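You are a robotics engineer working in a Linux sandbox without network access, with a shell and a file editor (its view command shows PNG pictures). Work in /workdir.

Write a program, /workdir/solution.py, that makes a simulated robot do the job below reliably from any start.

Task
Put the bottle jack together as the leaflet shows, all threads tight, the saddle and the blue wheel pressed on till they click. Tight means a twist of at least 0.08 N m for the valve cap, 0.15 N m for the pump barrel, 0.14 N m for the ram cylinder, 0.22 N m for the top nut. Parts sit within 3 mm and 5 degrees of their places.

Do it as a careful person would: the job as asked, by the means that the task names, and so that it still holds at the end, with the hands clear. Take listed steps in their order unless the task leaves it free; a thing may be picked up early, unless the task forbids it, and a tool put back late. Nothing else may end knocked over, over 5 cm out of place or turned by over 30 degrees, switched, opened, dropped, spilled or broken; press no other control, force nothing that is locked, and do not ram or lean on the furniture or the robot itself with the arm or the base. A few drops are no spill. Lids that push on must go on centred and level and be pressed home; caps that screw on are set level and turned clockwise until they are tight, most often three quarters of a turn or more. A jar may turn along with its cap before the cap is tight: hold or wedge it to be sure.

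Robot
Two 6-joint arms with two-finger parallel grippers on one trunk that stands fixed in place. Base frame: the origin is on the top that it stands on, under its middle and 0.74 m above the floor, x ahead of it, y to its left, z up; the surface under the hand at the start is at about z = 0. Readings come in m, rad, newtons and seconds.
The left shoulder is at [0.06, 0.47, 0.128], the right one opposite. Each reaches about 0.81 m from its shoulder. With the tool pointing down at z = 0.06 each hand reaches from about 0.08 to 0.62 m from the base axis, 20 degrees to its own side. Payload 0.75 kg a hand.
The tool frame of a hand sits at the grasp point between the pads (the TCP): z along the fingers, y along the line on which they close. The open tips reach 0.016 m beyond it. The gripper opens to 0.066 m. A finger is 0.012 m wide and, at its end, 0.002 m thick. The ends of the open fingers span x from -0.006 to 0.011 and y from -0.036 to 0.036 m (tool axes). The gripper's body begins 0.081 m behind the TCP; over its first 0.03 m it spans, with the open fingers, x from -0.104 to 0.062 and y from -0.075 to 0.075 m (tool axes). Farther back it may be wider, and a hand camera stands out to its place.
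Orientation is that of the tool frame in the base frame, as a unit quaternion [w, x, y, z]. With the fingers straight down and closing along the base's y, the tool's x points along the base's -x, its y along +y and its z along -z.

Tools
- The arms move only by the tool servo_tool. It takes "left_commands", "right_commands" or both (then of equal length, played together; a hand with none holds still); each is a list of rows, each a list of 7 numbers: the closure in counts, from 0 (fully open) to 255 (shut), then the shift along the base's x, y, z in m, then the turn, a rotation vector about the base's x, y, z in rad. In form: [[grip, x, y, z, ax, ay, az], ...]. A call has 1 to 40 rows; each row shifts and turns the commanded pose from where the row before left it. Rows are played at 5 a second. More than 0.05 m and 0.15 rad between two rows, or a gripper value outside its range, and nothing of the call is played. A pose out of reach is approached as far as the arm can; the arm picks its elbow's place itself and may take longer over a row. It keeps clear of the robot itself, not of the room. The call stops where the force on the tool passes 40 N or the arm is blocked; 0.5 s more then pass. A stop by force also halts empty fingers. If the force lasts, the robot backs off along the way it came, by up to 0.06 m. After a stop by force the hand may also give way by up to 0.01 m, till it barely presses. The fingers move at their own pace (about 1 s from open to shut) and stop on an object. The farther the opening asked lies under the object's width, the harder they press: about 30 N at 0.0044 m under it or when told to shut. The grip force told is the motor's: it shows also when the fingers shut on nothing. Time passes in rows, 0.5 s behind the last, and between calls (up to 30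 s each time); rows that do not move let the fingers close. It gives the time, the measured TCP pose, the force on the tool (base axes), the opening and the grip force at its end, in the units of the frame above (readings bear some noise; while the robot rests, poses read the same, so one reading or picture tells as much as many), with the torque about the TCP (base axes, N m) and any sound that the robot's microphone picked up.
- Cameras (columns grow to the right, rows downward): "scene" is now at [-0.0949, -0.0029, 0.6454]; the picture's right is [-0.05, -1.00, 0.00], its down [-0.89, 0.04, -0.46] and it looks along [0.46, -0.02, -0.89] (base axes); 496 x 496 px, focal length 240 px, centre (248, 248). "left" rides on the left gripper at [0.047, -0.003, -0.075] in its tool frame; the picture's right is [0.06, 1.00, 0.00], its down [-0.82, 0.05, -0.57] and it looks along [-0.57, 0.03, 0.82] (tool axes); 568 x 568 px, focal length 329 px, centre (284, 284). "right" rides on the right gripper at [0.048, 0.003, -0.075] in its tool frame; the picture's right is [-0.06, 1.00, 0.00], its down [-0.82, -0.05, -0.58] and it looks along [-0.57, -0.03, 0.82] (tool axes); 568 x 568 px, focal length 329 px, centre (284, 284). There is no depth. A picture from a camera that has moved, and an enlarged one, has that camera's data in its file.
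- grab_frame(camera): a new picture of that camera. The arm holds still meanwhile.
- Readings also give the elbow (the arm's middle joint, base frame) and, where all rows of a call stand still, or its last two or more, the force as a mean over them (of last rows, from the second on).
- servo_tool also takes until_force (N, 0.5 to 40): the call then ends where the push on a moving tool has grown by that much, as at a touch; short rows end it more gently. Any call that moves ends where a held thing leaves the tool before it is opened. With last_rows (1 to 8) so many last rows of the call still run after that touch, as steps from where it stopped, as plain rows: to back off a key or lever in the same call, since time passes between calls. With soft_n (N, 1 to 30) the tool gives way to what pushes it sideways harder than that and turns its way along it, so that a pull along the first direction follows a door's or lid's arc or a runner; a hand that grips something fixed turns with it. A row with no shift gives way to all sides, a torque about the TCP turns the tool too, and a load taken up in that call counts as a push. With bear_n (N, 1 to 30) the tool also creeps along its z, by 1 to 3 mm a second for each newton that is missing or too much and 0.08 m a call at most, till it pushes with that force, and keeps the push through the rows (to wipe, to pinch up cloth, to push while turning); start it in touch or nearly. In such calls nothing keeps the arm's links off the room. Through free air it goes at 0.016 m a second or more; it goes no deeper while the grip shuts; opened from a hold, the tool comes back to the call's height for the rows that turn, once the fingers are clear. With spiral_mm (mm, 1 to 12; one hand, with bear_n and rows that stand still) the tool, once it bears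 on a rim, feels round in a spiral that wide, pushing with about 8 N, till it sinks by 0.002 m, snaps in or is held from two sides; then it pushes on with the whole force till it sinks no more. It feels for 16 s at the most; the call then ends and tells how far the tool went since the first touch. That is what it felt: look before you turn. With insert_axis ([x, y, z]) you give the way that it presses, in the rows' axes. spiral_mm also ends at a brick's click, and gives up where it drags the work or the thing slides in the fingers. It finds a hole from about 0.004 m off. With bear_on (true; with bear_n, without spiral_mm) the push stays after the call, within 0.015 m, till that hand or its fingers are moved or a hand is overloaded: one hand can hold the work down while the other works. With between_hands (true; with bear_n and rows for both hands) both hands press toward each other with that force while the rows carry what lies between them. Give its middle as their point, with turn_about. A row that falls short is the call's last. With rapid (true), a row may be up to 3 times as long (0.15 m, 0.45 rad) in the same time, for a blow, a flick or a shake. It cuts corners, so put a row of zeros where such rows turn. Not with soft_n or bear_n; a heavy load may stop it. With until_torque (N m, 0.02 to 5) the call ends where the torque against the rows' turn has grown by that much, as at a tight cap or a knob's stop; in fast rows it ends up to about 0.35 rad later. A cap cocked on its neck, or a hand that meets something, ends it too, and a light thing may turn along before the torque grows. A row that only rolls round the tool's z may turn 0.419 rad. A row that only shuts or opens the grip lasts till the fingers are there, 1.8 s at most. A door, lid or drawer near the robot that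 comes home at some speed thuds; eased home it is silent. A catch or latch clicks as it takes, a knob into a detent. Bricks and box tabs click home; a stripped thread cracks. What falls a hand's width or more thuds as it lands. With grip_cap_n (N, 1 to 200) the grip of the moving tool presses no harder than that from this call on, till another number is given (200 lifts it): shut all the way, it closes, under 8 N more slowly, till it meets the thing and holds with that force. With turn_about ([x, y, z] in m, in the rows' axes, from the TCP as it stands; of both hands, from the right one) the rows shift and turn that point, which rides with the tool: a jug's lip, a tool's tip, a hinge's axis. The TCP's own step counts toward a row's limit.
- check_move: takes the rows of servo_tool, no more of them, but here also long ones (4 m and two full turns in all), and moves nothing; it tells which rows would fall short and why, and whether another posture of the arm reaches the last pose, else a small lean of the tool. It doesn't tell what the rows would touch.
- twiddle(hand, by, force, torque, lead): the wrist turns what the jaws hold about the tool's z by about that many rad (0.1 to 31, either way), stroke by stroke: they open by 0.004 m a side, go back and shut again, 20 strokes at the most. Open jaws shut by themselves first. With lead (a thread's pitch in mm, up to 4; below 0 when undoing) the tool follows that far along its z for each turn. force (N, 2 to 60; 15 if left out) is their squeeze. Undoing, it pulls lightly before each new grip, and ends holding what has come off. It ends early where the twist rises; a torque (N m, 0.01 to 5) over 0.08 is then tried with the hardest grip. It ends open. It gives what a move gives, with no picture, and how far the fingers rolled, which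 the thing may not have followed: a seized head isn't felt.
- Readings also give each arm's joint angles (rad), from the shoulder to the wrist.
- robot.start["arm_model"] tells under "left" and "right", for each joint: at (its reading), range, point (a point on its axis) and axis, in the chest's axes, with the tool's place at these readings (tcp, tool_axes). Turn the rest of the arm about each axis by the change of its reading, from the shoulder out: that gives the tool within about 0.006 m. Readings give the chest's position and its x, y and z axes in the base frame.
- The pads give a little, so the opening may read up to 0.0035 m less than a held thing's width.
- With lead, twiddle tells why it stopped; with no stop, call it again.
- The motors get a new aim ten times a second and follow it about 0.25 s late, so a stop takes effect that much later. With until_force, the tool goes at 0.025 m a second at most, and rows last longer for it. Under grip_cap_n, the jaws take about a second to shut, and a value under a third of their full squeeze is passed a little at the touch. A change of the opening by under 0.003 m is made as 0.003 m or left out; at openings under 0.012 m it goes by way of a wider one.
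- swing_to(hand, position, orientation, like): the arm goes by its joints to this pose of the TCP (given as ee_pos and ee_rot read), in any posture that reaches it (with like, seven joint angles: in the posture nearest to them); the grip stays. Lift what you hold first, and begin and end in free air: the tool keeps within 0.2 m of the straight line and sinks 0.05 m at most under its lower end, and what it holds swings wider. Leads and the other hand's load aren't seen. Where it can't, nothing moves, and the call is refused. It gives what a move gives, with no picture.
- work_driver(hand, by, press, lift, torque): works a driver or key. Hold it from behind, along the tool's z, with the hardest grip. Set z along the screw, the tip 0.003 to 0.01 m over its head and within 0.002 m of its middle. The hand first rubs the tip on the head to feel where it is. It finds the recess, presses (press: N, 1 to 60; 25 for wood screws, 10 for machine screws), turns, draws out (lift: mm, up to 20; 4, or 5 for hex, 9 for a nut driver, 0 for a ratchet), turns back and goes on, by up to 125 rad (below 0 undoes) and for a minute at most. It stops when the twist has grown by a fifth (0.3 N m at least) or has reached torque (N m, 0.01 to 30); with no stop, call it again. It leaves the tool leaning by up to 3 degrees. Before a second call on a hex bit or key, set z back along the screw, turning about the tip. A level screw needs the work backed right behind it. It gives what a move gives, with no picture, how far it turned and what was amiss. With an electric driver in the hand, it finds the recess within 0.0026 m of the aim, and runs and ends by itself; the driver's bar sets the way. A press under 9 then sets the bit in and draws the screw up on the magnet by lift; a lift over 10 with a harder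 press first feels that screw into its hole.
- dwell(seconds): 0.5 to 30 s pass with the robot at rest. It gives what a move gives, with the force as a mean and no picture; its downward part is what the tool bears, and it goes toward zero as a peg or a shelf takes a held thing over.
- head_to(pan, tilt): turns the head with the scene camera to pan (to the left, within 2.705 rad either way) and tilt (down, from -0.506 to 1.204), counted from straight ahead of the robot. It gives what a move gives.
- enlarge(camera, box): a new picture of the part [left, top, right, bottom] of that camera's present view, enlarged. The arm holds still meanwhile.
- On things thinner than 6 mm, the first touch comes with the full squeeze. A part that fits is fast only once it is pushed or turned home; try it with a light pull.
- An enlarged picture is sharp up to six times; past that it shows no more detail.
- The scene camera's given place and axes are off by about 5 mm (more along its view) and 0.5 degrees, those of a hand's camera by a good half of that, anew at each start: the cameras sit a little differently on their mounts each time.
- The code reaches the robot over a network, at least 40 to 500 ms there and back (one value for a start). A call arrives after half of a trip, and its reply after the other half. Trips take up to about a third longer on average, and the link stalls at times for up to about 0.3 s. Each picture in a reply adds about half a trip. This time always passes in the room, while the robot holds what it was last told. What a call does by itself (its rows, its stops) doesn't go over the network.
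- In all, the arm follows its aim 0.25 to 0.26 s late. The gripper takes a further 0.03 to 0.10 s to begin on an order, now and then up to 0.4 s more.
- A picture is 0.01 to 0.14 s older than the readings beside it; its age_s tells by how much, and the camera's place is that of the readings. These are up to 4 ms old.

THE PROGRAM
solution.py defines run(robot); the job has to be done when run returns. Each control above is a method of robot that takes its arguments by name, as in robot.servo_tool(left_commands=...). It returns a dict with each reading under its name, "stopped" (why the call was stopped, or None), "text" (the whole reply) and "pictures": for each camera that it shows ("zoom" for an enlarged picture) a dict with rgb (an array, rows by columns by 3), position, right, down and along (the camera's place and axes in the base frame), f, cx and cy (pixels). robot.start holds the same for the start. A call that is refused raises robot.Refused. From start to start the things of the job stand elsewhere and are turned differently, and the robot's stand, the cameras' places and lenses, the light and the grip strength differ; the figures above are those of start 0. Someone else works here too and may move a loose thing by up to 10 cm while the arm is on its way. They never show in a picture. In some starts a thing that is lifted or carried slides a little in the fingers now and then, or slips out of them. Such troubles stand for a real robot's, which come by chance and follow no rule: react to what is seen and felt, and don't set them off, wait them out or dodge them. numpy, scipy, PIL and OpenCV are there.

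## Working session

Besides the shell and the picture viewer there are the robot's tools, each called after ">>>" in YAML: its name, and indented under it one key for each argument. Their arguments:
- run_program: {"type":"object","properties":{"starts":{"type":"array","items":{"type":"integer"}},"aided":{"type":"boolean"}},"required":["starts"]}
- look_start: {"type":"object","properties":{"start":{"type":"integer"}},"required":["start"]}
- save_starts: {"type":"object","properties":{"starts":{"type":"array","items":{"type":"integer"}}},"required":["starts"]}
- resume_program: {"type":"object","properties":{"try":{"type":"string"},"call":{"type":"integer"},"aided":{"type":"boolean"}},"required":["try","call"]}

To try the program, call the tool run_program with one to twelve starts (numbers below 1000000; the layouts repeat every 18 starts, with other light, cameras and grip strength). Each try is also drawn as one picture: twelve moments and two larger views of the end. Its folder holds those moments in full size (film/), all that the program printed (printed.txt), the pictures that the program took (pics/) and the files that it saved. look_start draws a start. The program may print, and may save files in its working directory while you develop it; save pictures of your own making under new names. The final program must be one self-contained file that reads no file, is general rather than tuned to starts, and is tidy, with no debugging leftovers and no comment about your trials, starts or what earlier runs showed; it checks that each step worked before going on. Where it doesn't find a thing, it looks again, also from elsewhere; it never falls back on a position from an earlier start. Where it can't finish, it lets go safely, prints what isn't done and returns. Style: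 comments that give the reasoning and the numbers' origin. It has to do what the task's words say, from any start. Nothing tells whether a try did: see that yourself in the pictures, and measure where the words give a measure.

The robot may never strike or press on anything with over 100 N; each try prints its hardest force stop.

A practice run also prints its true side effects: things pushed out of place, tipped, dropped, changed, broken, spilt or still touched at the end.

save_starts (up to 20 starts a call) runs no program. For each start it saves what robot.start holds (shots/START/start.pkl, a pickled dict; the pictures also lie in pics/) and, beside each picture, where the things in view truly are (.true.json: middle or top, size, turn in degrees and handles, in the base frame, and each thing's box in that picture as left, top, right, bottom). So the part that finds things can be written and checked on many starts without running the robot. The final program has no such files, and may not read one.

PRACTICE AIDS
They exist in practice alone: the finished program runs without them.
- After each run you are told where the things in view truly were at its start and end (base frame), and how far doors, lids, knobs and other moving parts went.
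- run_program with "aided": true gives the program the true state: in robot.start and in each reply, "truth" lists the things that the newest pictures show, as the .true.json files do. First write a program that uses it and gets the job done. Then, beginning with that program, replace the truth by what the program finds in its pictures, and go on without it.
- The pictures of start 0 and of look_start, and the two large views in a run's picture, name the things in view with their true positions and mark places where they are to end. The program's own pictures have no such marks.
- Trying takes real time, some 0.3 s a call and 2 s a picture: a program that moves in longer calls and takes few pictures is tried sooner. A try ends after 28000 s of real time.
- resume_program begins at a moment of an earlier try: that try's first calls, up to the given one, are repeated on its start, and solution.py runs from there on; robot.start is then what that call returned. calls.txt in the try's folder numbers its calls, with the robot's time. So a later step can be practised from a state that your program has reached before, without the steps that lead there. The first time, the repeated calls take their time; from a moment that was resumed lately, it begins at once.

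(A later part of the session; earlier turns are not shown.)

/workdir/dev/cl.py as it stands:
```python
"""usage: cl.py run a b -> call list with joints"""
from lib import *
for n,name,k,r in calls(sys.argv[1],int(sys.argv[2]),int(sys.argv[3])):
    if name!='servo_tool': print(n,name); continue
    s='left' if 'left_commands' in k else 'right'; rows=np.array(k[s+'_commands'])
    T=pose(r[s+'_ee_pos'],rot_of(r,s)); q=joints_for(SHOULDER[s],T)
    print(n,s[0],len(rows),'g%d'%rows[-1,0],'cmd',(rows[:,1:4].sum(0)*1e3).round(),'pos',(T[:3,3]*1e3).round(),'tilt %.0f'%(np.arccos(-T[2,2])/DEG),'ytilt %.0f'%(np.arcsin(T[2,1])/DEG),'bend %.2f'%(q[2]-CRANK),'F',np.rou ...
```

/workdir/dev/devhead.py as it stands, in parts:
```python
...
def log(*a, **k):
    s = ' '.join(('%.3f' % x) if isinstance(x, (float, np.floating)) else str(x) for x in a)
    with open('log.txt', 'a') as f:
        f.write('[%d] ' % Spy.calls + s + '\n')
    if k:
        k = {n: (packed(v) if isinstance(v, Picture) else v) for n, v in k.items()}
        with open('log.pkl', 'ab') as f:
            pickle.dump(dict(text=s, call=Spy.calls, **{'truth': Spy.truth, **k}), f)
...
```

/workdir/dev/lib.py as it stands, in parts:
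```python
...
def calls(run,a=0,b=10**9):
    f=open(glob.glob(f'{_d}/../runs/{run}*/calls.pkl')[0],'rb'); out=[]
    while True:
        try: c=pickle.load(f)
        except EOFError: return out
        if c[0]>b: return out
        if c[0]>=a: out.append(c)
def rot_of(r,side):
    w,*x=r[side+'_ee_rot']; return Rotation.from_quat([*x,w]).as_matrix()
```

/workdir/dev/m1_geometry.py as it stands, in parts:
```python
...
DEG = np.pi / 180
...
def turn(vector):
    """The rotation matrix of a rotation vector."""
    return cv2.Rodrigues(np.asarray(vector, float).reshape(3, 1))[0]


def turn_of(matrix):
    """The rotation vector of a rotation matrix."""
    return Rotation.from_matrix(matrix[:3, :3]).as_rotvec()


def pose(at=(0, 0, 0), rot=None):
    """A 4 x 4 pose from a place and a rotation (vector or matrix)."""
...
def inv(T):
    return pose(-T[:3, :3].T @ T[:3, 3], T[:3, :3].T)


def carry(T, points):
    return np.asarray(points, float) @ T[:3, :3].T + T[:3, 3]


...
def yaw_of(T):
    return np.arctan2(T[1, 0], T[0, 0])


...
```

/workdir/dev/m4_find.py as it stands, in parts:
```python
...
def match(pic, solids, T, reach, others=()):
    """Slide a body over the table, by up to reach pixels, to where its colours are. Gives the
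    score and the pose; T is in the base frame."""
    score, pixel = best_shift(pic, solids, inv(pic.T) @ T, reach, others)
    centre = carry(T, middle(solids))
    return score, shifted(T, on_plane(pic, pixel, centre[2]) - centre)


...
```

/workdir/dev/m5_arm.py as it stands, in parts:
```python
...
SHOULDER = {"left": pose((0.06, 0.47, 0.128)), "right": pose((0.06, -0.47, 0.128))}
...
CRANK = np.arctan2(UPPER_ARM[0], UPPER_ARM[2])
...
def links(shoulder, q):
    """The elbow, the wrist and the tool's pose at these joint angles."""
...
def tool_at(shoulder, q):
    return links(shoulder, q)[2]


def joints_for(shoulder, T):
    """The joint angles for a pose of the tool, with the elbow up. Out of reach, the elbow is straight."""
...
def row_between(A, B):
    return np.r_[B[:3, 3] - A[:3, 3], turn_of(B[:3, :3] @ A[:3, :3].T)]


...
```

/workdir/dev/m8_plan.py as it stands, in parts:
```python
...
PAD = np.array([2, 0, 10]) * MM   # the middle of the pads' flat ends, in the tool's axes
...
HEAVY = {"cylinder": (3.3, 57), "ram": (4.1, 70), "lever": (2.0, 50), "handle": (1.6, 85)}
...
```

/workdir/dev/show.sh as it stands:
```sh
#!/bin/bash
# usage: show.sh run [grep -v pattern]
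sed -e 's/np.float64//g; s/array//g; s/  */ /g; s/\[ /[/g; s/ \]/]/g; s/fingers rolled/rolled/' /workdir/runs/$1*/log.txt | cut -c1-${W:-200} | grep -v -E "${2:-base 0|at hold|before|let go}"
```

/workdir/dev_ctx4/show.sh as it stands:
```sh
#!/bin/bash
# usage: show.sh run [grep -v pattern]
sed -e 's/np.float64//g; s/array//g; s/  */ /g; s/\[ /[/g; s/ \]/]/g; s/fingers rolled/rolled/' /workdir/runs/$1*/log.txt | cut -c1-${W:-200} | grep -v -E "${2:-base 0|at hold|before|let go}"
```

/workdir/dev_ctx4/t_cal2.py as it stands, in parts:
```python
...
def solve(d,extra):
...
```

```bash
cd /workdir/dev; export OMP_NUM_THREADS=1; cat > jt.py <<'E'
"""joint torques and aim-minus-reading for all calls of a run"""
from lib import *
def jac(sh,q):
    T=tool_at(sh,q); return np.array([row_between(T,tool_at(sh,q+1e-5*e))/1e-5 for e in np.eye(6)]).T
def track(run):
    cmd={}; out=[]
    for n,name,k,r in calls(run):
        if name!='servo_tool': continue
        s='left' if 'left_commands' in k else 'right'; rows=np.array(k[s+'_commands'])
        T=pose(r[s+'_ee_pos'],rot_of(r,s)); q=joints_for(SHOULDER[s],T)
        if r['stopped'] and 'measured one' in r['stopped']: cmd[s]=T
        elif 'bear_n' in k: cmd.pop(s,None)
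        elif s in cmd:
            C=cmd[s].copy()
            for row in rows: C=pose(C[:3,3]+row[1:4],turn(row[4:])@C[:3,:3])
            cmd[s]=C
        tau=jac(SHOULDER[s],q).T@np.r_[r[s+'_force'],r[s+'_moment']]
        out.append((n,s,q,tau,joints_for(SHOULDER[s],cmd[s])-q if s in cmd else None,r,k))
    return out
if __name__=='__main__':
    for n,s,q,tau,e,r,k in track(sys.argv[1]):
        if int(sys.argv[2])<=n<=int(sys.argv[3]): print(n,s[0],'q',q[:3].round(3),'tau',tau,'err',None if e is None else (e*1e3).round())
E
python3 jt.py 042_start49 1014 1035; python3 jt.py 042_start46 920 926
```

```text
1014 r q [0.8  0.91 0.99] tau [-0.23  0.11  0.18  0.02  0.15  0.07] err None
1015 r q [0.8  0.91 0.98] tau [-0.35  0.26  0.76 -0.08  0.54  0.08] err None
1016 r q [0.8  0.92 0.98] tau [ 0.25  3.19  2.49 -0.31  0.82 -0.01] err None
1017 r q [0.8  0.91 0.96] tau [-0.22  4.31  2.84 -0.37  0.72  0.07] err None
1018 r q [0.8  0.91 0.92] tau [-0.58  6.05  1.76 -0.35 -0.73  0.06] err None
1019 r q [0.8  0.91 0.92] tau [-2.24  7.31 -0.9  -0.45 -3.39 -0.02] err None
1020 r q [0.8  0.91 0.92] tau [ 0.39  2.2   1.61 -0.22  0.51 -0.02] err [0. 0. 0. 0. 0. 0.]
1021 r q [0.8  0.91 0.91] tau [ 1.37  3.65  3.68 -0.2   1.82  0.06] err [ -1.  -4. -15.   2.  -1.   3.]
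1022 r q [0.8  0.91 0.89] tau [-0.3   3.57  2.87 -0.39  1.04  0.05] err [ -1. -21.  -7.   1.   1.  -1.]
1023 r q [0.79 0.91 0.84] tau [-0.13  5.36  2.97 -0.42  0.5   0.06] err [ -0. -47.  13.  10. -12. -10.]
1024 r q [0.79 0.9  0.84] tau [-0.79  5.48  0.71 -0.41 -1.63 -0.01] err [ -0. -79.  25.   9. -15.  -7.]
1025 r q [0.79 0.9  0.9 ] tau [ 0.29  3.    3.36 -0.35  1.71  0.04] err [0. 0. 0. 0. 0. 0.]
1026 r q [0.79 0.9  0.87] tau [ 0.56  3.27  3.54 -0.3   1.83  0.05] err [-2. -3.  5.  6. -5. -5.]
1027 r q [0.79 0.9  0.87] tau [ 0.52  3.42  2.1  -0.28  0.52 -0.03] err [ -4. -19.   6.  -1.   0.   4.]
1028 r q [0.79 0.9  0.83] tau [-0.6   4.51  2.4  -0.46  0.26  0.04] err [ -3. -43.  15.  -4.  -7.   6.]
1029 r q [0.79 0.9  0.82] tau [ 0.1   5.93  1.62 -0.29 -1.02  0.02] err [ -3. -71.  22.  -3. -14.   4.]
1030 r q [0.79 0.9  0.87] tau [ 0.77  3.49  3.37 -0.34  1.65 -0.03] err [0. 0. 0. 0. 0. 0.]
1031 r q [0.79 0.9  0.83] tau [ 0.72  2.97  3.54 -0.37  2.04 -0.03] err [  3.  -4.  17.  -5. -12.   5.]
1032 r q [0.79 0.9  0.83] tau [-0.09  1.76 -0.19 -0.02 -0.99  0.04] err [  2. -16.  25.  -6.  -6.   9.]
1033 r q [0.79 0.9  0.8 ] tau [ 0.28  4.35  2.49 -0.25  0.46  0.03] err [  1. -40.  28.   0. -17.  -1.]
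1034 r q [0.79 0.89 0.76] tau [ 0.43  4.68  2.38 -0.26  0.19  0.01] err [  2. -54.  41.  -3. -18.  -0.]
1035 r q [0.84 0.88 0.78] tau [-0.31  2.06  0.98 -0.32  0.04 -0.05] err [0. 0. 0. 0. 0. 0.]
920 l q [-1.27  0.62  1.43] tau [-0.33 -0.13 -0.5  -0.01 -0.36 -0.01] err None
921 l q [-1.27  0.62  1.43] tau [ 0.41 -0.21  0.28  0.07  0.21  0.02] err None
922 l q [-1.27  0.62  1.43] tau [-0.02  3.07  1.04 -0.31 -0.56  0.01] err None
923 l q [-1.27  0.61  1.41] tau [-0.44  3.95  1.97 -0.74 -0.38 -0.01] err None
924 l q [-1.27  0.57  1.38] tau [ 0.01  3.84  1.9  -0.54 -0.31  0.04] err None
925 l q [-0.9   0.12  1.61] tau [ 0.05 -0.05 -0.23 -0.01  0.01 -0.01] err [0. 0. 0. 0. 0. 0.]
926 l q [ 0.01 -0.53  1.87] tau [-0.19 -0.03 -1.13 -0.21 -0.73  0.02] err [-10. -13.  26.  16. -13. -11.]
```

```bash
cd /workdir/dev; export OMP_NUM_THREADS=1; cat t_why.py | head -40; cat > /tmp/t.py <<'E'
from lib import *
L=pickle.load(open('layouts.pkl','rb'))
it=L.items() if isinstance(L,dict) else enumerate(L)
for n,(B,leaf,truth) in it:
    s=''
    for name in ('ram cylinder','jack ram','pump lever','jack handle','oil tank','top nut'):
        t=[x for x in truth if x['name']==name]
        if t:
            c=np.array(t[0]['centre']); s+=' %s(%.2f,%.2f) L%.2f R%.2f |'%(name[-6:],c[0],c[1],np.hypot(c[0]-.06,c[1]-.47),np.hypot(c[0]-.06,c[1]+.47)) if name in ('ram cylinder','jack ram') else ' %s %.2f'%(name[-5:],min(np.hypot(c[0]-.06,c[1]-.47),np.hypot(c[0]-.06,c[1]+.47)))
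    print(n,s)
E
python3 - < /tmp/t.py
```

```text
from t_site import *
def why(lay,n,arms=('left','right'),leans=None):
    d=[d for d in glob.glob('../runs/040_*') if int(d[-2:])%18==lay][0]; b=bench_of(d); seat=STEPS[n]
    base=Thing('base',b.base.T); base.fitted=[s for e in STEPS[:n] for s in e.solids]
    rooms=rooms_of(b,[t.body for t in [base,*b.fixtures]]); site=seat_site(rooms,seat,base)
    print('==',lay,seat.kind,site.T[:3,3],[ (r.centre[:2]) for r in b.loose if r.kind==seat.kind])
    for side in arms:
        a=b.arms[side]; out=[]
        for h,x in ways_to_hold(seat.kind,site.T):
            if x>0 or h[2]<0: continue
            tools=[site.T@hold_on(*h,r) for r in rolls(seat.kind,seat)]
            S=[(site.strain(a,T),T) for T in tools]; ok=[(c,w,T) for (c,w),T in S if c<np.inf]
            if ok:
                c,w,T=min(ok,key=lambda o:o[0]); 
                s='%d:n%d %.1f b%.1f q%.1f best %.1f'%(round(h[1]/DEG),len(ok),c,site.blindness(a,T),site.squeeze(a,w),site.best(a,h)[0])
                if seat.kind in RINGS: s+=' rack '+'/'.join('%.1f'%Site(rooms,r.kind,r.T).best(a,h)[0] for r in b.loose if r.kind==seat.kind)
                out.append(s)
        print(' ',side,' | '.join(out))
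if __name__=='__main__':
    why(17,4,['left']); why(4,4,['left']); why(5,5); why(6,6,['left']); why(6,17); why(15,17)
0  ck ram(0.34,-0.21) L0.74 R0.38 | lever 0.37 andle 0.46  tank 0.58
1  ck ram(0.37,-0.23) L0.76 R0.40 | lever 0.19 andle 0.33  tank 0.52 p nut 0.17
2  ck ram(0.54,-0.26) L0.87 R0.53 | lever 0.24 andle 0.42  tank 0.33
3  linder(0.12,0.24) L0.24 R0.71 | ck ram(0.52,-0.15) L0.77 R0.56 | lever 0.46 andle 0.35  tank 0.29
4  linder(0.10,0.28) L0.19 R0.75 | ck ram(0.57,-0.25) L0.88 R0.56 | lever 0.42 andle 0.34  tank 0.29
5  linder(0.35,-0.06) L0.61 R0.50 | ck ram(0.42,-0.26) L0.81 R0.42 | lever 0.32 andle 0.33  tank 0.54 p nut 0.29
6  linder(0.34,0.37) L0.30 R0.89 | ck ram(0.51,-0.28) L0.87 R0.49 | lever 0.37 andle 0.57  tank 0.40
7  linder(0.19,0.24) L0.27 R0.72 | ck ram(0.39,-0.21) L0.76 R0.42 | lever 0.53 andle 0.21  tank 0.45
8  linder(0.54,0.39) L0.49 R0.98 | ck ram(0.35,-0.10) L0.64 R0.47 | lever 0.42 andle 0.30  tank 0.55 p nut 0.27
9  linder(0.37,0.08) L0.50 R0.63 | ck ram(0.55,-0.27) L0.88 R0.53 | lever 0.44 andle 0.34  tank 0.45
10  linder(0.40,-0.04) L0.62 R0.55 | ck ram(0.45,-0.23) L0.80 R0.45 | lever 0.37 andle 0.41  tank 0.34 p nut 0.23
11  ck ram(0.43,-0.16) L0.73 R0.48 | lever 0.19 andle 0.42  tank 0.48
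12  linder(0.27,-0.10) L0.61 R0.42 | ck ram(0.45,-0.30) L0.86 R0.42 | lever 0.22 andle 0.37  tank 0.32
13  linder(0.49,0.08) L0.59 R0.70 | ck ram(0.39,-0.14) L0.69 R0.46 | lever 0.38 andle 0.50  tank 0.39
14  linder(0.44,0.00) L0.60 R0.61 | ck ram(0.50,-0.24) L0.84 R0.49 | lever 0.19 andle 0.43  tank 0.30
15  linder(0.35,0.05) L0.51 R0.59 | ck ram(0.50,-0.20) L0.81 R0.52 | lever 0.35 andle 0.40  tank 0.35
16  linder(0.18,0.16) L0.33 R0.64 | ck ram(0.44,-0.24) L0.80 R0.45 | lever 0.37 andle 0.43  tank 0.34
17  linder(0.48,0.01) L0.62 R0.63 | ck ram(0.45,-0.21) L0.78 R0.47 | lever 0.40 andle 0.43  tank 0.39
```

```bash
cd /workdir/dev; export OMP_NUM_THREADS=1; cat > /tmp/t.py <<'E'
from jt import *
import re
def burden(sh,q,W):
    e,w,T=links(sh,q); r=[np.linalg.norm((p-sh[:3,3])[:2]) for p in (e,w,T[:3,3])]
    return np.dot([9.3,8.8,3.9+W],r)
for d in sorted(glob.glob('../runs/04[12]_*')+glob.glob('../runs/03[89]_*')):
    run=os.path.basename(d)
    if not os.path.exists(d+'/calls.pkl') or not os.path.exists(d+'/log.txt'): continue
    kind=None; G=[]
    for l in open(d+'/log.txt'):
        m=re.match(r'\[(\d+)\] (\w+) (\S+)',l)
        if not m: continue
        if m[2]=='refind': kind=m[3]
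        if m[2]=='gripped' and kind in('cylinder','ram','tank','handle','lever','nut'): G.append((int(m[1]),kind))
    if not G: continue
    tr={t[0]:t for t in track(run)}
    for n,kind in G:
        W=HEAVY.get(kind,(2,))[0]; _,s,q,tau,e,r,k=tr[n]; o=[]
        for j in range(n+1,n+6):
            if j not in tr or tr[j][6].get(s+'_commands') is None or len(tr[j][6][s+'_commands'])>4: break
            o.append('%d/%d t%.1f'%(np.array(tr[j][6][s+'_commands'])[:,3].sum()*1e3,(tr[j][5][s+'_ee_pos'][2]-r[s+'_ee_pos'][2])*1e3,tr[j][3][1]))
        print(run[:3],run[-2:],n,kind,s[0],'q2 %.2f bend %.2f r %.2f burden %.1f'%(q[1],q[2]-CRANK,np.linalg.norm((r[s+'_ee_pos']-SHOULDER[s][:3,3])[:2]),burden(SHOULDER[s],q,W)),' '.join(o))
E
python3 - < /tmp/t.py
```

```text
038 t3 991 lever r q2 0.52 bend 1.34 r 0.46 burden 8.7 14/1 t2.4 10/10 t2.1 28/37 t2.2
038 t3 1072 handle r q2 0.25 bend 1.77 r 0.36 burden 6.5 12/3 t1.0 8/11 t2.0 26/38 t1.7
041 38 65 cylinder r q2 0.64 bend 1.09 r 0.50 burden 10.2 10/3 t2.4 9/8 t2.9 33/36 t3.3
041 46 642 cylinder r q2 0.50 bend 1.59 r 0.54 burden 9.4 12/0 t2.1 12/6 t3.7 31/36 t4.2
041 46 668 cylinder l q2 -0.12 bend 1.91 r 0.29 burden 4.9 9/3 t1.8 8/12 t2.2 28/40 t1.9
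041 46 711 cylinder l q2 0.29 bend 1.80 r 0.25 burden 6.4 12/5 t1.4 7/12 t1.7 27/38 t1.6
041 46 739 cylinder r q2 0.71 bend 1.19 r 0.59 burden 10.9 12/0 t2.4 11/1 t5.0 37/38 t4.5
041 46 762 cylinder l q2 -0.11 bend 1.91 r 0.29 burden 5.0 11/3 t2.1 8/12 t1.8 27/38 t2.1
041 46 845 ram r q2 0.47 bend 1.22 r 0.45 burden 9.5 8/1 t1.0 9/6 t3.0 32/36 t3.4
042 38 68 cylinder r q2 0.63 bend 1.10 r 0.50 burden 10.2 8/0 t2.2 10/5 t2.8 34/37 t3.5
042 46 891 cylinder r q2 0.50 bend 1.59 r 0.54 burden 9.4 14/0 t2.3 11/5 t4.0 33/36 t4.7
042 46 921 cylinder l q2 0.62 bend 1.23 r 0.52 burden 10.2 15/0 t3.1 10/7 t3.9 32/38 t3.8
042 49 537 tank l q2 0.21 bend 1.59 r 0.39 burden 6.9 17/1 t2.9 10/12 t2.7 27/40 t2.5
042 49 1015 cylinder r q2 0.91 bend 0.79 r 0.69 burden 12.4 11/0 t3.2 10/3 t4.3 40/17 t6.1 21/19 t7.3 19/19 t2.2
042 53 1013 cylinder r q2 0.70 bend 1.21 r 0.63 burden 11.1 12/0 t2.1 11/0 t4.1 36/36 t4.6
042 53 1039 cylinder l q2 -0.18 bend 1.99 r 0.27 burden 4.5 10/5 t1.4 8/12 t1.6 27/40 t1.9
042 53 1139 ram r q2 0.41 bend 1.09 r 0.47 burden 9.5 11/4 t2.2 8/10 t3.0 27/37 t2.6
042 53 1167 ram l q2 0.53 bend 1.02 r 0.59 burden 11.0 16/1 t3.7 8/7 t3.7 30/32 t4.4 4/35 t3.3
042 53 1220 tank l q2 0.06 bend 1.84 r 0.39 burden 6.0 14/2 t2.5 9/12 t2.9 26/38 t2.1
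042 53 1335 nut l q2 0.71 bend 1.01 r 0.57 burden 10.2 19/2 t2.9 10/7 t3.0 31/37 t3.1
042 53 1355 nut l q2 0.15 bend 1.93 r 0.33 burden 5.8 15/5 t1.6 7/13 t1.7 27/39 t2.0
042 53 1642 lever r q2 0.41 bend 1.56 r 0.40 burden 7.7 13/2 t2.2 9/10 t1.7 29/40 t2.2
042 53 1760 handle r q2 0.39 bend 1.57 r 0.41 burden 7.5 13/2 t1.8 8/11 t1.7 27/39 t1.6
```

```bash
cd /workdir/dev; for s in 53 49 38; do echo == $s; W=150 ./show.sh 042_start$s 'view|cost' | awk '/ strokes /{p=($3+0<-0.5)} /seated/{if(p)print b; p=0} / base /{b=$0} p&&/stroke/' | sed -e 's/stopped in row/STOP/; s/(left hand).*//; s/(right hand).*//; s/None 0//; s/stroke //; s/twist //' | awk '{ if ($2=="strokes"||$2=="base") print; else print $1,$2,$3,$4,"off",$6,$7,$8,"mv",$9,$10,$11,"Fz",$14,$15,$16,$18}'; done | head -100
```

```text
== 53
[211] strokes -1.571 2.960
[220] 3.133 -0.020 -0.055 off [0.86 0.67 -0.63] mv [2. 2.19 -0.9] Fz 1.3] 27.400  
[228] 6.259 -0.020 -0.078 off [-0.48 0.25 0.33] mv [-0.79 0.82 0.27] Fz -0.3] 27.400  
[236] 9.381 0.010 -0.014 off [-4.58 -0.87 -1.29] mv [-2.74 -3.1 -1.15] Fz -3.7] 27.800  
[244] 12.505 0.010 -0.022 off [-0.68 0.3 0.77] mv [5.15 5.41 0.62] Fz -0.7] 27.800  
[251] 15.638 -0.040 -0.046 off [0.55 -0. 0.81] mv [3.04 6.3 0.49] Fz -0.5] 27.800  
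[259] 16.996 0.000 0.031 off [-2.15 -0.95 -0.15] mv [-2.43 1.12 0.13] Fz -6.9] 27.400  
[268] 20.118 0.030 -0.025 off [-0.19 0.38 1.03] mv [2.36 2.01 0.34] Fz 0.4] 28.500  
[275] 21.964 -0.020 0.165 off [-0.89 0.08 0.68] mv [-2.2 2.33 1.13] Fz 1.4] 27.400 STOP 
[282] 21.993 0.011 0.181 off [-1.38 0.56 0.33] mv [0.17 0.11 0.11] Fz 2.2] 28.100 STOP 
[288] base 0.500 [-0.27 0.42 -0.07 -0.2 -0.02 -0.49]
[320] strokes -1.571 3.120
[326] 3.121 -0.040 -0.088 off [1. 0.14 0.12] mv [-0.15 4.3 0.34] Fz -1.9] 27.400  
[333] 6.241 0.030 -0.052 off [0.7 0.42 0.57] mv [-0.09 3.44 0.22] Fz -0.3] 27.400  
[340] 9.371 0.040 -0.049 off [-0.3 0.38 0.54] mv [-0.75 2.07 0.75] Fz -0.4] 27.400  
[347] 12.501 -0.030 -0.045 off [0.39 1.29 0.77] mv [-0.01 3.23 -0.08] Fz 0.5] 27.400  
[355] 15.629 0.030 -0.035 off [-0.7 1.16 0.75] mv [0.02 1.2 0.05] Fz -0.1] 27.400  
[363] 16.984 -0.010 0.039 off [0.62 0.92 0.9] mv [-1.83 1.34 0.09] Fz -0.9] 27.400  
[371] 19.396 0.040 0.066 off [0.4 1.21 -0.54] mv [1.13 0.77 -0.99] Fz 0.4] 27.400 STOP 
[378] 19.430 -0.020 0.150 off [0.81 1.01 -0.08] mv [0.02 0.11 -0.01] Fz -0.2] 27.800 STOP 
[384] base 0.496 [0.05 -0.51 0.03 -0.23 -0.07 0.51]
[1056] strokes -1.571 3.120
[1064] 3.122 -0.020 -0.055 off [0.29 0.41 -0.51] mv [1.03 3.24 -0.23] Fz -0.3] 31.100  
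[1072] 6.249 -0.020 -0.033 off [0.7 0.32 -0.31] mv [1.04 4.03 -0.13] Fz -0.5] 31.100  
[1080] 9.368 0.030 -0.098 off [-0.86 0.29 -2.3] mv [0.34 1.48 -0.49] Fz 2.] 31.100  
[1088] 12.489 -0.009 -0.045 off [-0.72 0.26 1.64] mv [0.41 1.56 0.] Fz -4.5] 31.100  
[1095] 15.609 -0.000 -0.054 off [0.58 0.15 -0.58] mv [0.98 3.83 0.36] Fz 0.3] 31.100  
[1103] 16.971 -0.010 -0.033 off [-0.38 0.36 -0.16] mv [-0.33 1.06 -0.12] Fz -0.2] 30.700  
[1111] 19.121 -0.010 0.004 off [0.09 0.15 0.5] mv [-1.33 3.07 1.22] Fz -0.1] 30.700 STOP 
[1119] 19.137 0.011 0.079 off [0.56 0.33 0.68] mv [0.07 0.11 -0.] Fz 1.4] 30.700 STOP 
[1125] base 0.490 [0.04 0.21 -0.12 -0.28 -0.25 -0.05]
[1377] strokes -1.400 3.120
[1386] 3.133 -0.000 -0.006 off [-0.36 -0.28 -0.21] mv [0.06 0.95 4.65] Fz -0.8] 47.000  
[1394] 6.252 0.002 -0.076 off [-0.23 -0.2 1.09] mv [-0.23 1.43 0.01] Fz -6.1] 47.000  
[1401] 9.377 0.000 -0.019 off [-0.32 -0.27 0.69] mv [-0.11 1.27 0.01] Fz -4.1] 47.000  
[1408] 12.502 -0.000 -0.077 off [0.77 -0.12 -0.51] mv [-0.04 3.67 0.59] Fz -0.3] 47.000  
[1415] 15.623 -0.010 -0.114 off [0.89 -0.13 0.49] mv [-0.15 3.58 0.47] Fz 0.5] 47.000  
[1423] 18.737 0.021 -0.089 off [-0.22 -0.18 -1.7] mv [-0.04 1.64 -0.49] Fz 0.5] 47.000  
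[1430] 21.855 -0.000 -0.110 off [-0.19 -0.15 0.51] mv [0.22 1.64 -0.3] Fz 0.6] 47.000  
[1438] 22.625 0.010 -0.041 off [0.07 -0.05 -2.69] mv [-0.5 0.32 -0.33] Fz -0.1] 47.000  
[1446] 25.742 0.009 -0.073 off [-0.25 0.42 0.3] mv [0.55 0.79 -1.68] Fz -0.5] 47.000  
[1455] 28.551 0.039 0.031 off [-0.16 0.18 -1.6] mv [0.45 0.87 -0.39] Fz -0.5] 47.400 STOP 
[1462] 28.582 -0.031 0.201 off [1.31 0.03 0.47] mv [0.04 0. 0.01] Fz 0.8] 47.000 STOP 
[1468] base 0.495 [0.5 0.35 0.21 0.1 -0.18 -0.25]
== 49
[207] strokes -1.571 3.120
[213] 3.112 0.020 -0.043 off [-1.22 -0.59 -0.02] mv [-3.04 1.96 0.24] Fz -1.] 27.400  
[221] 6.247 0.040 -0.079 off [2.64 4.79 0.11] mv [5. 8.69 -0.45] Fz -0.4] 27.400  
[229] 9.373 0.010 -0.012 off [0.13 0.21 -0.58] mv [-0.06 1.5 -0.96] Fz -0.2] 27.400  
[236] 12.490 0.010 -0.035 off [0.29 0.61 0.96] mv [-0.03 1.9 0.25] Fz 0.2] 27.400  
[244] 15.612 -0.030 -0.055 off [-0.41 0.83 -0.48] mv [0.08 0.72 -0.45] Fz -0.2] 27.400  
[251] 16.977 -0.020 -0.029 off [0.55 1.3 -1.12] mv [-0.7 0.89 -0.56] Fz 2.5] 27.400  
[260] 19.385 -0.030 0.053 off [0.22 1.13 0.86] mv [-0.59 1.87 0.64] Fz 0.3] 27.400 STOP 
[268] 19.486 -0.020 -0.021 off [-1.4 1.05 1.1] mv [-0.02 0.02 -0.01] Fz 0.4] 27.800 STOP 
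[274] base 0.445 [-1.55 0.84 -1.69 0.29 -0.32 0.03]
[305] strokes -0.524 0.524
[312] 1.062 0.000 -0.048 off [-0.54 -0.75 -0.02] mv [-0.38 1.86 0.04] Fz -3.9] 27.800  
[320] 2.130 0.019 -0.083 off [-0.53 -0.12 0.43] mv [-1.21 1.42 0.11] Fz -3.9] 27.800  
[326] 3.202 -0.000 0.015 off [-0.47 -0.04 -0.45] mv [-1.08 3.04 -0.18] Fz -2.2] 28.100  
[334] 4.271 0.010 -0.084 off [-0.54 0.42 1.51] mv [-1.93 2.73 0.11] Fz -2.3] 28.100  
[342] 5.334 -0.029 -0.019 off [-0.29 0.34 0.69] mv [-2.41 2.57 0.12] Fz -0.3] 28.100  
[350] 6.392 0.040 -0.051 off [0.41 0.41 0.72] mv [-3.73 2.96 0.12] Fz -0.4] 27.400  
[357] 7.458 -0.040 -0.066 off [0.33 0.44 -0.15] mv [-2.47 3.24 0.51] Fz -1.1] 27.400  
[365] 8.513 0.020 -0.027 off [1.08 0.48 1.02] mv [-2.92 3.57 -0.44] Fz 1.1] 27.400  
[373] 9.579 0.020 0.002 off [0.2 0.48 0.38] mv [-2.24 3.19 0.04] Fz -1.4] 27.400  
[381] 10.629 0.001 -0.072 off [0.04 0.22 1.39] mv [-2.32 3.31 0.23] Fz -2.2] 27.400  
[389] 11.690 -0.010 -0.065 off [-0.72 0.28 1.15] mv [-2.31 2.83 0.12] Fz -4.] 27.400  
[397] 12.766 0.030 -0.005 off [-0.04 0.36 0.2] mv [-3.03 2.82 0.11] Fz -0.8] 27.400  
[405] 13.820 -0.000 -0.065 off [-0.01 0.26 0.97] mv [-2.24 3.19 -0.06] Fz 0.1] 27.400  
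[412] 14.888 0.019 -0.033 off [1.59 0.12 0.2] mv [-4. 3.38 -0.1] Fz -1.3] 27.400  
[420] 15.949 -0.030 -0.054 off [-0.35 0.05 1.62] mv [-1.94 3.74 0.03] Fz -1.7] 27.400  
[428] 16.989 -0.010 -0.068 off [-0.07 0.27 0.98] mv [-2.88 3.48 0.12] Fz 0.2] 27.400  
[436] 18.058 0.010 -0.078 off [-1.15 0.02 1.64] mv [-2.29 4.83 0.24] Fz -1.8] 27.400  
[444] 19.118 0.009 -0.058 off [-1.65 0.61 2.16] mv [-3.56 4.06 0.04] Fz -0.6] 27.400  
[452] 19.698 0.050 0.082 off [1.32 0.83 -0.7] mv [-3.91 2.03 -0.17] Fz 0.1] 26.300 STOP 
[459] 19.920 0.050 -0.031 off [0.49 0.6 0.88] mv [-2.57 -1.2 -0.14] Fz 0.3] 25.500 STOP 
[465] base 0.383 [-1.11 2.2 2.11 -0.03 -0.14 -1.68]
== 38
[248] strokes -1.571 2.280
[256] 3.122 0.040 -0.053 off [0.98 -0.25 -0.52] mv [0.23 0.19 -0.87] Fz 3.8] 28.000  
[264] 6.243 -0.000 -0.038 off [1.49 0.96 0.55] mv [1.33 -0.24 -0.33] Fz 0.3] 28.300  
[271] 9.370 0.010 -0.006 off [-0.57 0.8 0.7] mv [-1.96 3.51 0.02] Fz 0.1] 28.300  
[279] 12.490 0.010 -0.083 off [-0.96 3.12 1.27] mv [-5.6 -0.57 0.49] Fz 0.3] 27.700  
[287] 15.608 0.000 -0.065 off [4.13 -3.8 -0.31] mv [-6.4 -2.54 3.09] Fz -10.3] 27.400  
[295] 16.970 0.030 -0.003 off [0.44 0.36 0.35] mv [-2.94 3.16 0.01] Fz -0.8] 27.700  
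[305] 20.097 -0.030 -0.065 off [1.68 0.57 1.74] mv [-7.9 -0.24 2.95] Fz -8.9] 27.700  
[313] 21.212 -0.030 0.150 off [-1.77 1.63 0.89] mv [-1.8 3.04 0.34] Fz 0.] 27.400 STOP 
[321] 21.254 0.001 0.100 off [-0.83 -0.92 2.17] mv [-0.49 -0. 0.] Fz 1.1] 27.200 STOP 
[327] base 0.376 [-0.65 -0.58 -1.38 0.06 0.76 -0.36]
[367] strokes -1.571 2.880
[376] 3.126 0.040 -0.028 off [-0.1 -0.24 1.75] mv [0.56 -0.3 4.79] Fz 0.4] 27.700  
[383] 6.254 -0.030 -0.019 off [1.35 0.79 -0.17] mv [-1.15 0.02 5.61] Fz 0.1] 27.200  
[390] 9.385 -0.010 -0.037 off [-0.01 -0.1 -0.23] mv [-0.42 -0.52 4.62] Fz 1.1] 27.700  
[398] 12.510 0.020 -0.066 off [-0.21 -0.13 0.32] mv [-3. 2.7 -0.2] Fz 0.] 28.000  
[406] 15.632 -0.010 -0.079 off [-0.24 1.99 0.99] mv [-3.21 3.15 -0.01] Fz 0.1] 27.700  
[413] 16.998 -0.030 -0.027 off [-0.59 1.72 0.74] mv [-1.37 3.63 0.28] Fz -5.] 27.400  
[423] 20.127 0.020 -0.040 off [0.69 -0.06 0.71] mv [-2.46 2.47 0.68] Fz -1.1] 28.000  
[433] 23.249 0.070 -0.061 off [0.46 0.61 -1.53] mv [-3.19 -1.92 -0.69] Fz 1.6] 27.700  
[442] 26.369 0.030 -0.085 off [0.14 0.12 -0.23] mv [-4.19 -0.01 0.01] Fz 1.5] 27.700  
```

```bash
cd /workdir/dev; export OMP_NUM_THREADS=1; cat > ax.py <<'E'
from lib import *
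import re
def state_of(run,name):
    class U(pickle.Unpickler):
        def persistent_load(self,p): return globals()[p[1]] if p[0]=='cls' else p[1]
        def find_class(self,m,n): return globals()[n] if n in globals() else super().find_class(m,n)
    return U(open(glob.glob(f'../runs/{run}*/state_{name}.pkl')[0],'rb')).load()
def true_T(st,s,r):
    a=st['arms'][s]; return tool_at(a['shoulder'],joints_for(SHOULDER[s],pose(r[s+'_ee_pos'],rot_of(r,s)))+a['offsets'])
if __name__=='__main__':
    run,a,b=sys.argv[1],int(sys.argv[2]),int(sys.argv[3]); st=state_of(run,'placed'); C=calls(run,a-12,b); P0=None
    for i,(n,name,k,r) in enumerate(C):
        if n>=a and 'until_torque' in k:
            s='left' if 'left_commands' in k else 'right'
            O,A,B=[true_T(st,s,C[j][3]) for j in (i-2,i-1,i)]
            th=yaw_of(inv(A)@B)
            if abs(th)<0.3: continue
            pa,pb=carry(A,PAD)[:2],carry(B,PAD)[:2]; R=(B[:3,:3]@A[:3,:3].T)[:2,:2]
            c=np.linalg.solve(np.eye(2)-R,pb-R@pa); P0=c if P0 is None else P0
            print(n,'turn %.2f'%abs(th),'axis',((c-P0)*1e3).round(1),'pad',((pa-P0)*1e3).round(1),'in tool',(A[:2,:2].T@(c-pa)*1e3).round(1),'toolx',A[:2,0].round(1),'closing moved',((carry(A,PAD)-carry(O,PAD))*1e3).round(1),'w %.1f'%(r[s+'_width']*1e3))
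E
python3 ax.py 042_start49 305 460; python3 ax.py 042_start46 169 262;  python3 ax.py 042_start46 304 400; python3 ax.py 042_start38 248 322; python3 ax.py 042_start53 320 380
```

```text
312 turn 1.04 axis [0. 0.] pad [-1.4 -1.3] in tool [-1.7 -0.9] toolx [-0.3 -0.9] closing moved [ 1.3 -0.3  0.7] w 27.8
320 turn 1.03 axis [-1.4  0.8] pad [-2.1 -1. ] in tool [-1.9  0. ] toolx [-0.3 -0.9] closing moved [1.  0.  1.1] w 27.8
326 turn 1.04 axis [0.  1.4] pad [-2.1 -1.1] in tool [-3.1 -1.1] toolx [-0.3 -0.9] closing moved [ 1.2 -0.   0.7] w 28.1
334 turn 1.03 axis [-1.1  2.3] pad [-2.5 -0.8] in tool [-3.4 -0.3] toolx [-0.3 -0.9] closing moved [ 0.7 -0.1  0.4] w 28.1
342 turn 1.03 axis [-1.5  2.3] pad [-2.6 -1.1] in tool [-3.6  0.2] toolx [-0.3 -0.9] closing moved [0.  0.  0.1] w 28.1
350 turn 1.04 axis [-2.1  3. ] pad [-2.9 -1.7] in tool [-4.7  1. ] toolx [-0.4 -0.9] closing moved [ 0.1 -0.3  0.1] w 27.4
357 turn 1.04 axis [-1.2  2.1] pad [-2.8 -1.7] in tool [-4.1 -0.2] toolx [-0.3 -0.9] closing moved [0.1 0.4 0.3] w 27.4
365 turn 1.04 axis [-1.5  2. ] pad [-3.2 -2.4] in tool [-4.6 -0.1] toolx [-0.3 -0.9] closing moved [-0.1 -0.1 -0.4] w 27.4
373 turn 1.04 axis [-1.2  2.1] pad [-2.9 -1.5] in tool [-3.9 -0.3] toolx [-0.3 -0.9] closing moved [0.7 0.5 0.3] w 27.4
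381 turn 1.02 axis [-0.8  2.3] pad [-2.5 -1.4] in tool [-4.1 -0.4] toolx [-0.3 -0.9] closing moved [-0.8  0.1 -0. ] w 27.4
389 turn 1.03 axis [-1.   2.7] pad [-2.4 -0.7] in tool [-3.7 -0.1] toolx [-0.3 -0.9] closing moved [ 0.5 -0.2  0.3] w 27.4
397 turn 1.04 axis [-1.7  2.7] pad [-2.7 -1.3] in tool [-4.1  0.5] toolx [-0.3 -0.9] closing moved [ 0.4 -0.3  0.3] w 27.4
405 turn 1.03 axis [-0.9  2.2] pad [-2.6 -1.4] in tool [-4.  -0.4] toolx [-0.3 -0.9] closing moved [-0.8 -0.1  0.3] w 27.4
412 turn 1.04 axis [-2.   2.2] pad [-3. -3.] in tool [-5.2  0.9] toolx [-0.3 -0.9] closing moved [-0.4 -0.7  0.3] w 27.4
420 turn 1.03 axis [0.1 2.5] pad [-2.2 -1.1] in tool [-4.2 -0.9] toolx [-0.3 -0.9] closing moved [0.5 0.4 0.2] w 27.4
428 turn 1.01 axis [-0.8  3. ] pad [-2.6 -1.3] in tool [-4.7 -0.1] toolx [-0.3 -0.9] closing moved [ 0.4 -0.1 -0.1] w 27.4
436 turn 1.03 axis [1.1 4.1] pad [-2.  -0.4] in tool [-5.2 -1.4] toolx [-0.3 -0.9] closing moved [0.4 0.3 0.3] w 27.4
444 turn 1.03 axis [-0.6  5.5] pad [-2.3  0.4] in tool [-5.5  0.1] toolx [-0.3 -0.9] closing moved [0.8 1.3 0.3] w 27.4
452 turn 0.56 axis [-2.   5.3] pad [-3.6 -2.5] in tool [-7.9  1.2] toolx [-0.3 -0.9] closing moved [-1.7 -0.4  0.4] w 26.3
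178 turn 3.13 axis [0. 0.] pad [ 0.4 -1. ] in tool [0.1 1. ] toolx [-1.  -0.3] closing moved [-0.3  0.9 -0.6] w 28.3
186 turn 3.13 axis [-0.3  0.7] pad [-1.5  0.3] in tool [-1.2  0.1] toolx [-1.  -0.3] closing moved [-0.4  0.6 -0. ] w 28.3
194 turn 3.13 axis [0.5 0.6] pad [0.  0.3] in tool [-0.5  0.1] toolx [-1.  -0.3] closing moved [-0.4  0.4 -0.1] w 27.7
202 turn 3.12 axis [1.  0.5] pad [0.3 0.5] in tool [-0.6 -0.2] toolx [-1.  -0.3] closing moved [-0.5  1.   0.7] w 27.7
210 turn 3.12 axis [ 2.4 -0.7] pad [-1.1 -2.9] in tool [-3.9  1.1] toolx [-1.  -0.3] closing moved [-0.8 -1.2  0.8] w 28.0
217 turn 1.35 axis [2.9 1. ] pad [-0.1 -0.3] in tool [-3.2  0.4] toolx [-1.  -0.3] closing moved [-0.9 -0.2  0.8] w 28.0
225 turn 1.54 axis [3.  0.6] pad [ 0.6 -0.4] in tool [-2.6  0.2] toolx [-1.  -0.3] closing moved [-0.4  0.9  0.1] w 27.4
226 turn 1.58 axis [2.8 1.5] pad [1.9 3. ] in tool [-1.7  0.4] toolx [-0.3  0.9] closing moved [1.4 3.4 0.3] w 27.7
235 turn 1.54 axis [ 4.1 -1.2] pad [ 1.2 -2.7] in tool [-3.3  0.6] toolx [-1.  -0.3] closing moved [ 1.  -1.6  1.4] w 27.4
236 turn 1.57 axis [ 3.6 -0.1] pad [2.5 1.7] in tool [-2.   0.5] toolx [-0.3  0.9] closing moved [1.3 4.5 1.7] w 27.4
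244 turn 1.54 axis [3.4 1.7] pad [0.2 0.8] in tool [-3.3  0. ] toolx [-1.  -0.3] closing moved [-0.6  1.5  0.1] w 27.4
245 turn 1.57 axis [2.6 1.4] pad [2.3 4.8] in tool [-3.3 -0.8] toolx [-0.3  0.9] closing moved [2.1 4.  0.3] w 27.7
254 turn 1.53 axis [2.9 1.4] pad [0.  0.8] in tool [-2.9 -0.3] toolx [-1.  -0.3] closing moved [-0.3  0.9  0.2] w 27.4
255 turn 0.95 axis [2.9 0.9] pad [2.3 4.3] in tool [-3.4 -0.5] toolx [-0.3  0.9] closing moved [2.2 3.5 0.3] w 27.7
312 turn 3.13 axis [0. 0.] pad [ 2.7 -1.6] in tool [1.6 2.8] toolx [-0.9 -0.5] closing moved [-0.  -0.6 -0.1] w 28.0
320 turn 3.13 axis [ 2.3 -2.9] pad [ 3.3 -1.6] in tool [ 1.6 -0.6] toolx [-0.9 -0.5] closing moved [1.5 0.5 1. ] w 28.0
357 turn 3.13 axis [-0.1  1.2] pad [0.2 1.4] in tool [ 0.3 -0. ] toolx [-0.9 -0.5] closing moved [ 0.3 -0.8  0.4] w 28.0
364 turn 3.14 axis [-1.3  2.3] pad [0.3 1.6] in tool [1.1 1.3] toolx [-0.9 -0.5] closing moved [-0.  -1.1  1.2] w 28.3
372 turn 3.13 axis [-2.8  2.5] pad [0.3 2.6] in tool [2.8 1.4] toolx [-0.9 -0.5] closing moved [-0.9  0.1  0.4] w 28.0
380 turn 3.14 axis [-5.7  3.1] pad [-1.   3.2] in tool [4.2 2.1] toolx [-0.9 -0.5] closing moved [ 0.1 -0.5  0.3] w 28.6
387 turn 3.02 axis [-6.1  1.8] pad [-0.9  2.8] in tool [5.1 1.6] toolx [-0.9 -0.5] closing moved [-0.4  0.6 -0.1] w 28.6
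256 turn 3.13 axis [0. 0.] pad [-0.1 -0.1] in tool [-0.1  0.1] toolx [-0.9  0.3] closing moved [-0.4  0.7 -0.1] w 28.0
264 turn 3.13 axis [0.4 1.1] pad [-0.2  1.2] in tool [-0.7  0.1] toolx [-0.9  0.3] closing moved [ 0.  -0.7  0.2] w 28.3
271 turn 3.14 axis [0.7 2.2] pad [1.7 0.4] in tool [1.5 1.4] toolx [-0.9  0.3] closing moved [ 1.7  0.7 -0.2] w 28.3
279 turn 3.14 axis [-0.1  2.3] pad [2.7 2.6] in tool [ 2.6 -1.1] toolx [-1.   0.3] closing moved [ 1.9  1.3 -0. ] w 27.7
287 turn 3.14 axis [-7.4 -3.8] pad [-4.2 -2.5] in tool [ 2.6 -2.2] toolx [-0.9  0.3] closing moved [-3.8 -2.2  1.1] w 27.4
295 turn 1.35 axis [1.1 3.8] pad [0.6 0.4] in tool [0.6 3.4] toolx [-0.9  0.3] closing moved [0.1 0.3 0.1] w 27.7
303 turn 1.55 axis [-2.4  2.9] pad [-0.5  1. ] in tool [2.4 1.3] toolx [-1.   0.3] closing moved [ 0.2 -0.5  0.5] w 27.7
304 turn 1.59 axis [-6.6  2.9] pad [-4.3  1. ] in tool [ 1.2 -2.7] toolx [0.3 1. ] closing moved [-3.7  0.   2.4] w 27.7
313 turn 1.10 axis [4.7 3.9] pad [3.1 0.9] in tool [-0.6  3.3] toolx [-0.9  0.3] closing moved [1.7 1.4 0.2] w 27.4
326 turn 3.12 axis [0. 0.] pad [ 0.1 -2.2] in tool [-2.2 -0. ] toolx [ 0. -1.] closing moved [-0.1  0.2 -0.1] w 27.4
333 turn 3.12 axis [-0.2 -0.2] pad [-0.2 -1.9] in tool [-1.7 -0. ] toolx [ 0. -1.] closing moved [-0.1 -0.5  0.1] w 27.4
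340 turn 3.13 axis [-0.6  0.2] pad [-0.2 -0.9] in tool [-1.1  0.3] toolx [ 0. -1.] closing moved [-0.5 -0.1 -0.1] w 27.4
347 turn 3.13 axis [-1.1 -0. ] pad [-1.1 -1.7] in tool [-1.6 -0.1] toolx [ 0. -1.] closing moved [-0.9 -0.6  0.3] w 27.4
355 turn 3.13 axis [-1.   0.1] pad [-1.  -0.5] in tool [-0.6 -0. ] toolx [ 0. -1.] closing moved [-1.4 -0.5  0. ] w 27.4
363 turn 1.33 axis [-0.8  0. ] pad [-0.7 -1.8] in tool [-1.8  0. ] toolx [ 0. -1.] closing moved [-0.4 -0.2 -0. ] w 27.4
370 turn 1.55 axis [-1.1  0.1] pad [-1.  -1.6] in tool [-1.7 -0. ] toolx [ 0. -1.] closing moved [-0.8  0.1  0.3] w 28.1
371 turn 0.84 axis [-2.3 -3.7] pad [-2.8  0. ] in tool [-0.3 -3.7] toolx [-1. -0.] closing moved [-1.8  1.7 -0.3] w 27.4
```

```bash
cd /workdir/dev; export OMP_NUM_THREADS=1; python3 cl.py 042_start46 304 326 | sed 's/tilt.*bend/b/'; python3 cl.py 042_start38 279 288 | sed 's/tilt.*bend/b/'
```

```text
304 l 5 g255 cmd [0. 0. 0.] pos [246.  33.  55.] b 1.22 F [ 0. -3.  5.] w 27.7 {'bear_n': 4} 
305 l 1 g255 cmd [0. 0. 4.] pos [246.  33.  55.] b 1.22 F [ 1. -2. -2.] w 27.7  
306 l 1 g100 cmd [0. 0. 0.] pos [245.  36.  54.] b 1.22 F [-2.  2. -1.] w 39.8  
307 l 7 g100 cmd [0. 0. 0.] pos [246.  37.  57.] b 1.20 F [-3.  7.  0.] w 39.8 {'rapid': True} 
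308 l 1 g100 cmd [ 3. -0.  4.] pos [248.  35.  51.] b 1.22 F [ 4. -8. -1.] w 39.8  
309 l 1 g100 cmd [-2.  2.  2.] pos [247.  36.  53.] b 1.23 F [ 3. -7. -2.] w 39.8  
310 l 1 g100 cmd [-1.  2.  0.] pos [246.  38.  55.] b 1.24 F [ 3. -8. -1.] w 39.8  
311 l 1 g255 cmd [0. 0. 0.] pos [246.  38.  55.] b 1.24 F [ 3. -9.  1.] w 27.7  
312 l 25 g255 cmd [-3. -2. -2.] pos [237.  38.  54.] b 1.19 F [-4.  4. -1.] w 28.0 {'until_torque': 0.12} 
313 l 1 g100 cmd [0. 0. 0.] pos [237.  38.  54.] b 1.19 F [-3.  3. -8.] w 39.8  
314 l 12 g100 cmd [0. 0. 0.] pos [246.  42.  62.] b 1.10 F [-3. 11.  3.] w 41.2 {'rapid': True} 
315 l 2 g100 cmd [ 2. -3. -7.] pos [243.  36.  48.] b 1.23 F [ 1. -2.  2.] w 41.2  
316 l 1 g100 cmd [3. 1. 5.] pos [242.  36.  47.] b 1.24 F [ 0. -3. -3.] w 40.6  
317 l 1 g100 cmd [ 5. -1.  8.] pos [245.  37.  50.] b 1.24 F [-1. -1. -5.] w 40.9  
318 l 1 g100 cmd [1. 1. 1.] pos [245.  37.  51.] b 1.24 F [-2. -0. -7.] w 40.9  
319 l 1 g255 cmd [0. 0. 0.] pos [247.  38.  52.] b 1.24 F [-1.  2. -8.] w 27.4  
320 l 25 g255 cmd [-3. -2. -2.] pos [242.  32.  59.] b 1.10 F [ -4.   5. -12.] w 28.0 {'until_torque': 0.12} 
321 l 1 g100 cmd [0. 0. 0.] pos [242.  32.  58.] b 1.10 F [ -5.   5. -13.] w 39.8  
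322 l 12 g100 cmd [0. 0. 0.] pos [248.  32.  68.] b 1.00 F [-3.  4.  0.] w 40.0 {'rapid': True} 
323 l 2 g100 cmd [ -2.   7. -17.] pos [248.  34.  68.] b 1.22 F [-1.  0. 20.] w 40.9  
324 l 1 g100 cmd [ -1.   4. -14.] pos [248.  34.  69.] b 1.23 F [-3.  3. 39.] w 41.7  
325 l 2 g100 cmd [ -1.   4. -15.] pos [248.  34.  69.] b 1.23 F [-1.  2.  1.] w 40.3  stopped in row 2 (left hand): the force on the tool passed i
326 l 2 g100 cmd [ 2. -4. 20.] pos [250.  32.  77.] b 1.21 F [ 0. -0. -4.] w 40.0  
279 l 25 g255 cmd [-4.  1. -2.] pos [179.  76.  50.] b 1.48 F [-4.  7.  0.] w 27.7 {'until_torque': 0.12} 
280 l 1 g100 cmd [0. 0. 0.] pos [180.  74.  50.] b 1.48 F [-3.  3. -7.] w 39.5  
281 l 12 g100 cmd [0. 0. 0.] pos [187.  76.  56.] b 1.43 F [1. 3. 2.] w 40.0 {'rapid': True} 
282 l 2 g100 cmd [-0. -1. -6.] pos [190.  75.  45.] b 1.52 F [ 3. -2.  0.] w 40.6  
283 l 1 g100 cmd [-3. -1.  4.] pos [190.  75.  46.] b 1.54 F [ 4. -3. -2.] w 40.6  
284 l 1 g100 cmd [-2. -4.  6.] pos [188.  76.  47.] b 1.54 F [ 2.  4. -6.] w 40.6  
285 l 1 g100 cmd [-2. -1.  2.] pos [185.  74.  50.] b 1.53 F [ 2.  4. -6.] w 40.3  
286 l 1 g255 cmd [0. 0. 0.] pos [181.  71.  51.] b 1.53 F [ 3. -2. -3.] w 27.4  
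287 l 25 g255 cmd [-4.  1. -2.] pos [171.  69.  54.] b 1.46 F [  0.   0. -10.] w 27.4 {'until_torque': 0.12} 
288 l 1 g100 cmd [0. 0. 0.] pos [173.  69.  54.] b 1.46 F [ -0.  -0. -11.] w 40.3  
```

```bash
cd /workdir/dev; export OMP_NUM_THREADS=1; cat > /tmp/t.py <<'E'
from lib import *
import pickle
for run in ('042_start46','042_start38','042_start53','042_start49'):
    C=calls(run); R={}; last={}; seg={'left':[], 'right':[]}; segs=[]
    for n,name,k,r in C:
        if name!='servo_tool':
            continue
        s='left' if 'left_commands' in k else 'right'; rows=np.array(k[s+'_commands']); M=rot_of(r,s)
        o='right' if s=='left' else 'left'
        if o not in R and n==1: R[o]=rot_of(r,o); seg[o]=['start']
        if s not in R: continue
        if r['stopped'] and 'measured one' in r['stopped']:
            segs.append((s,seg[s])); seg[s]=[r['stopped'][30:50]]; R[s]=M; continue
        for row in rows: R[s]=turn(row[4:])@R[s]
        q=joints_for(SHOULDER[s],pose(r[s+'_ee_pos'],M))
        W=turn(Z*q[0])
        if -M[2,2]>0.8 and r[s+'_width']>0.005: seg[s].append((n,W.T@turn_of(R[s]@M.T),W.T@M))
    segs+= [(s,seg[s]) for s in seg]
    for s,g in segs:
        if len(g)<40: continue
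        A=np.vstack([np.c_[np.eye(3)[:,:2],M] for n,e,M in g[1:]]); b=np.concatenate([e for n,e,M in g[1:]])
        x,*_=np.linalg.lstsq(A,b,rcond=None); cov=np.sqrt(np.diag(np.linalg.inv(A.T@A)))
        print(run[-2:],s,g[0],g[1][0],len(g),'sag',x[:2]/DEG,'D',x[2:]/DEG,'rms',(A@x-b).std()/DEG,'sd',cov[2:4])
E
python3 - < /tmp/t.py
```

```text
38 right start 3 82 sag [ 0.11 -1.25] D [ 0.49  0.29 -0.29] rms 0.7058944423694666 sd [0.2  0.21]
53 right  the held thing left 481 334 sag [-0.14 -1.35] D [ 0.37  1.09 -0.04] rms 0.32914878642400885 sd [0.09 0.09]
53 right : the torque grew by 852 189 sag [-0.1  -1.37] D [ 0.62 -1.2   0.6 ] rms 0.467817372933392 sd [0.08 0.08]
53 right  it sank and bears a 1721 49 sag [ 0.11 -1.73] D [-1.08 -0.46 -0.66] rms 0.45385458271633755 sd [0.19 0.19]
49 right start 2 56 sag [ 0.15 -1.42] D [ 0.97  0.83 -0.12] rms 0.4193295244234567 sd [0.18 0.18]
```

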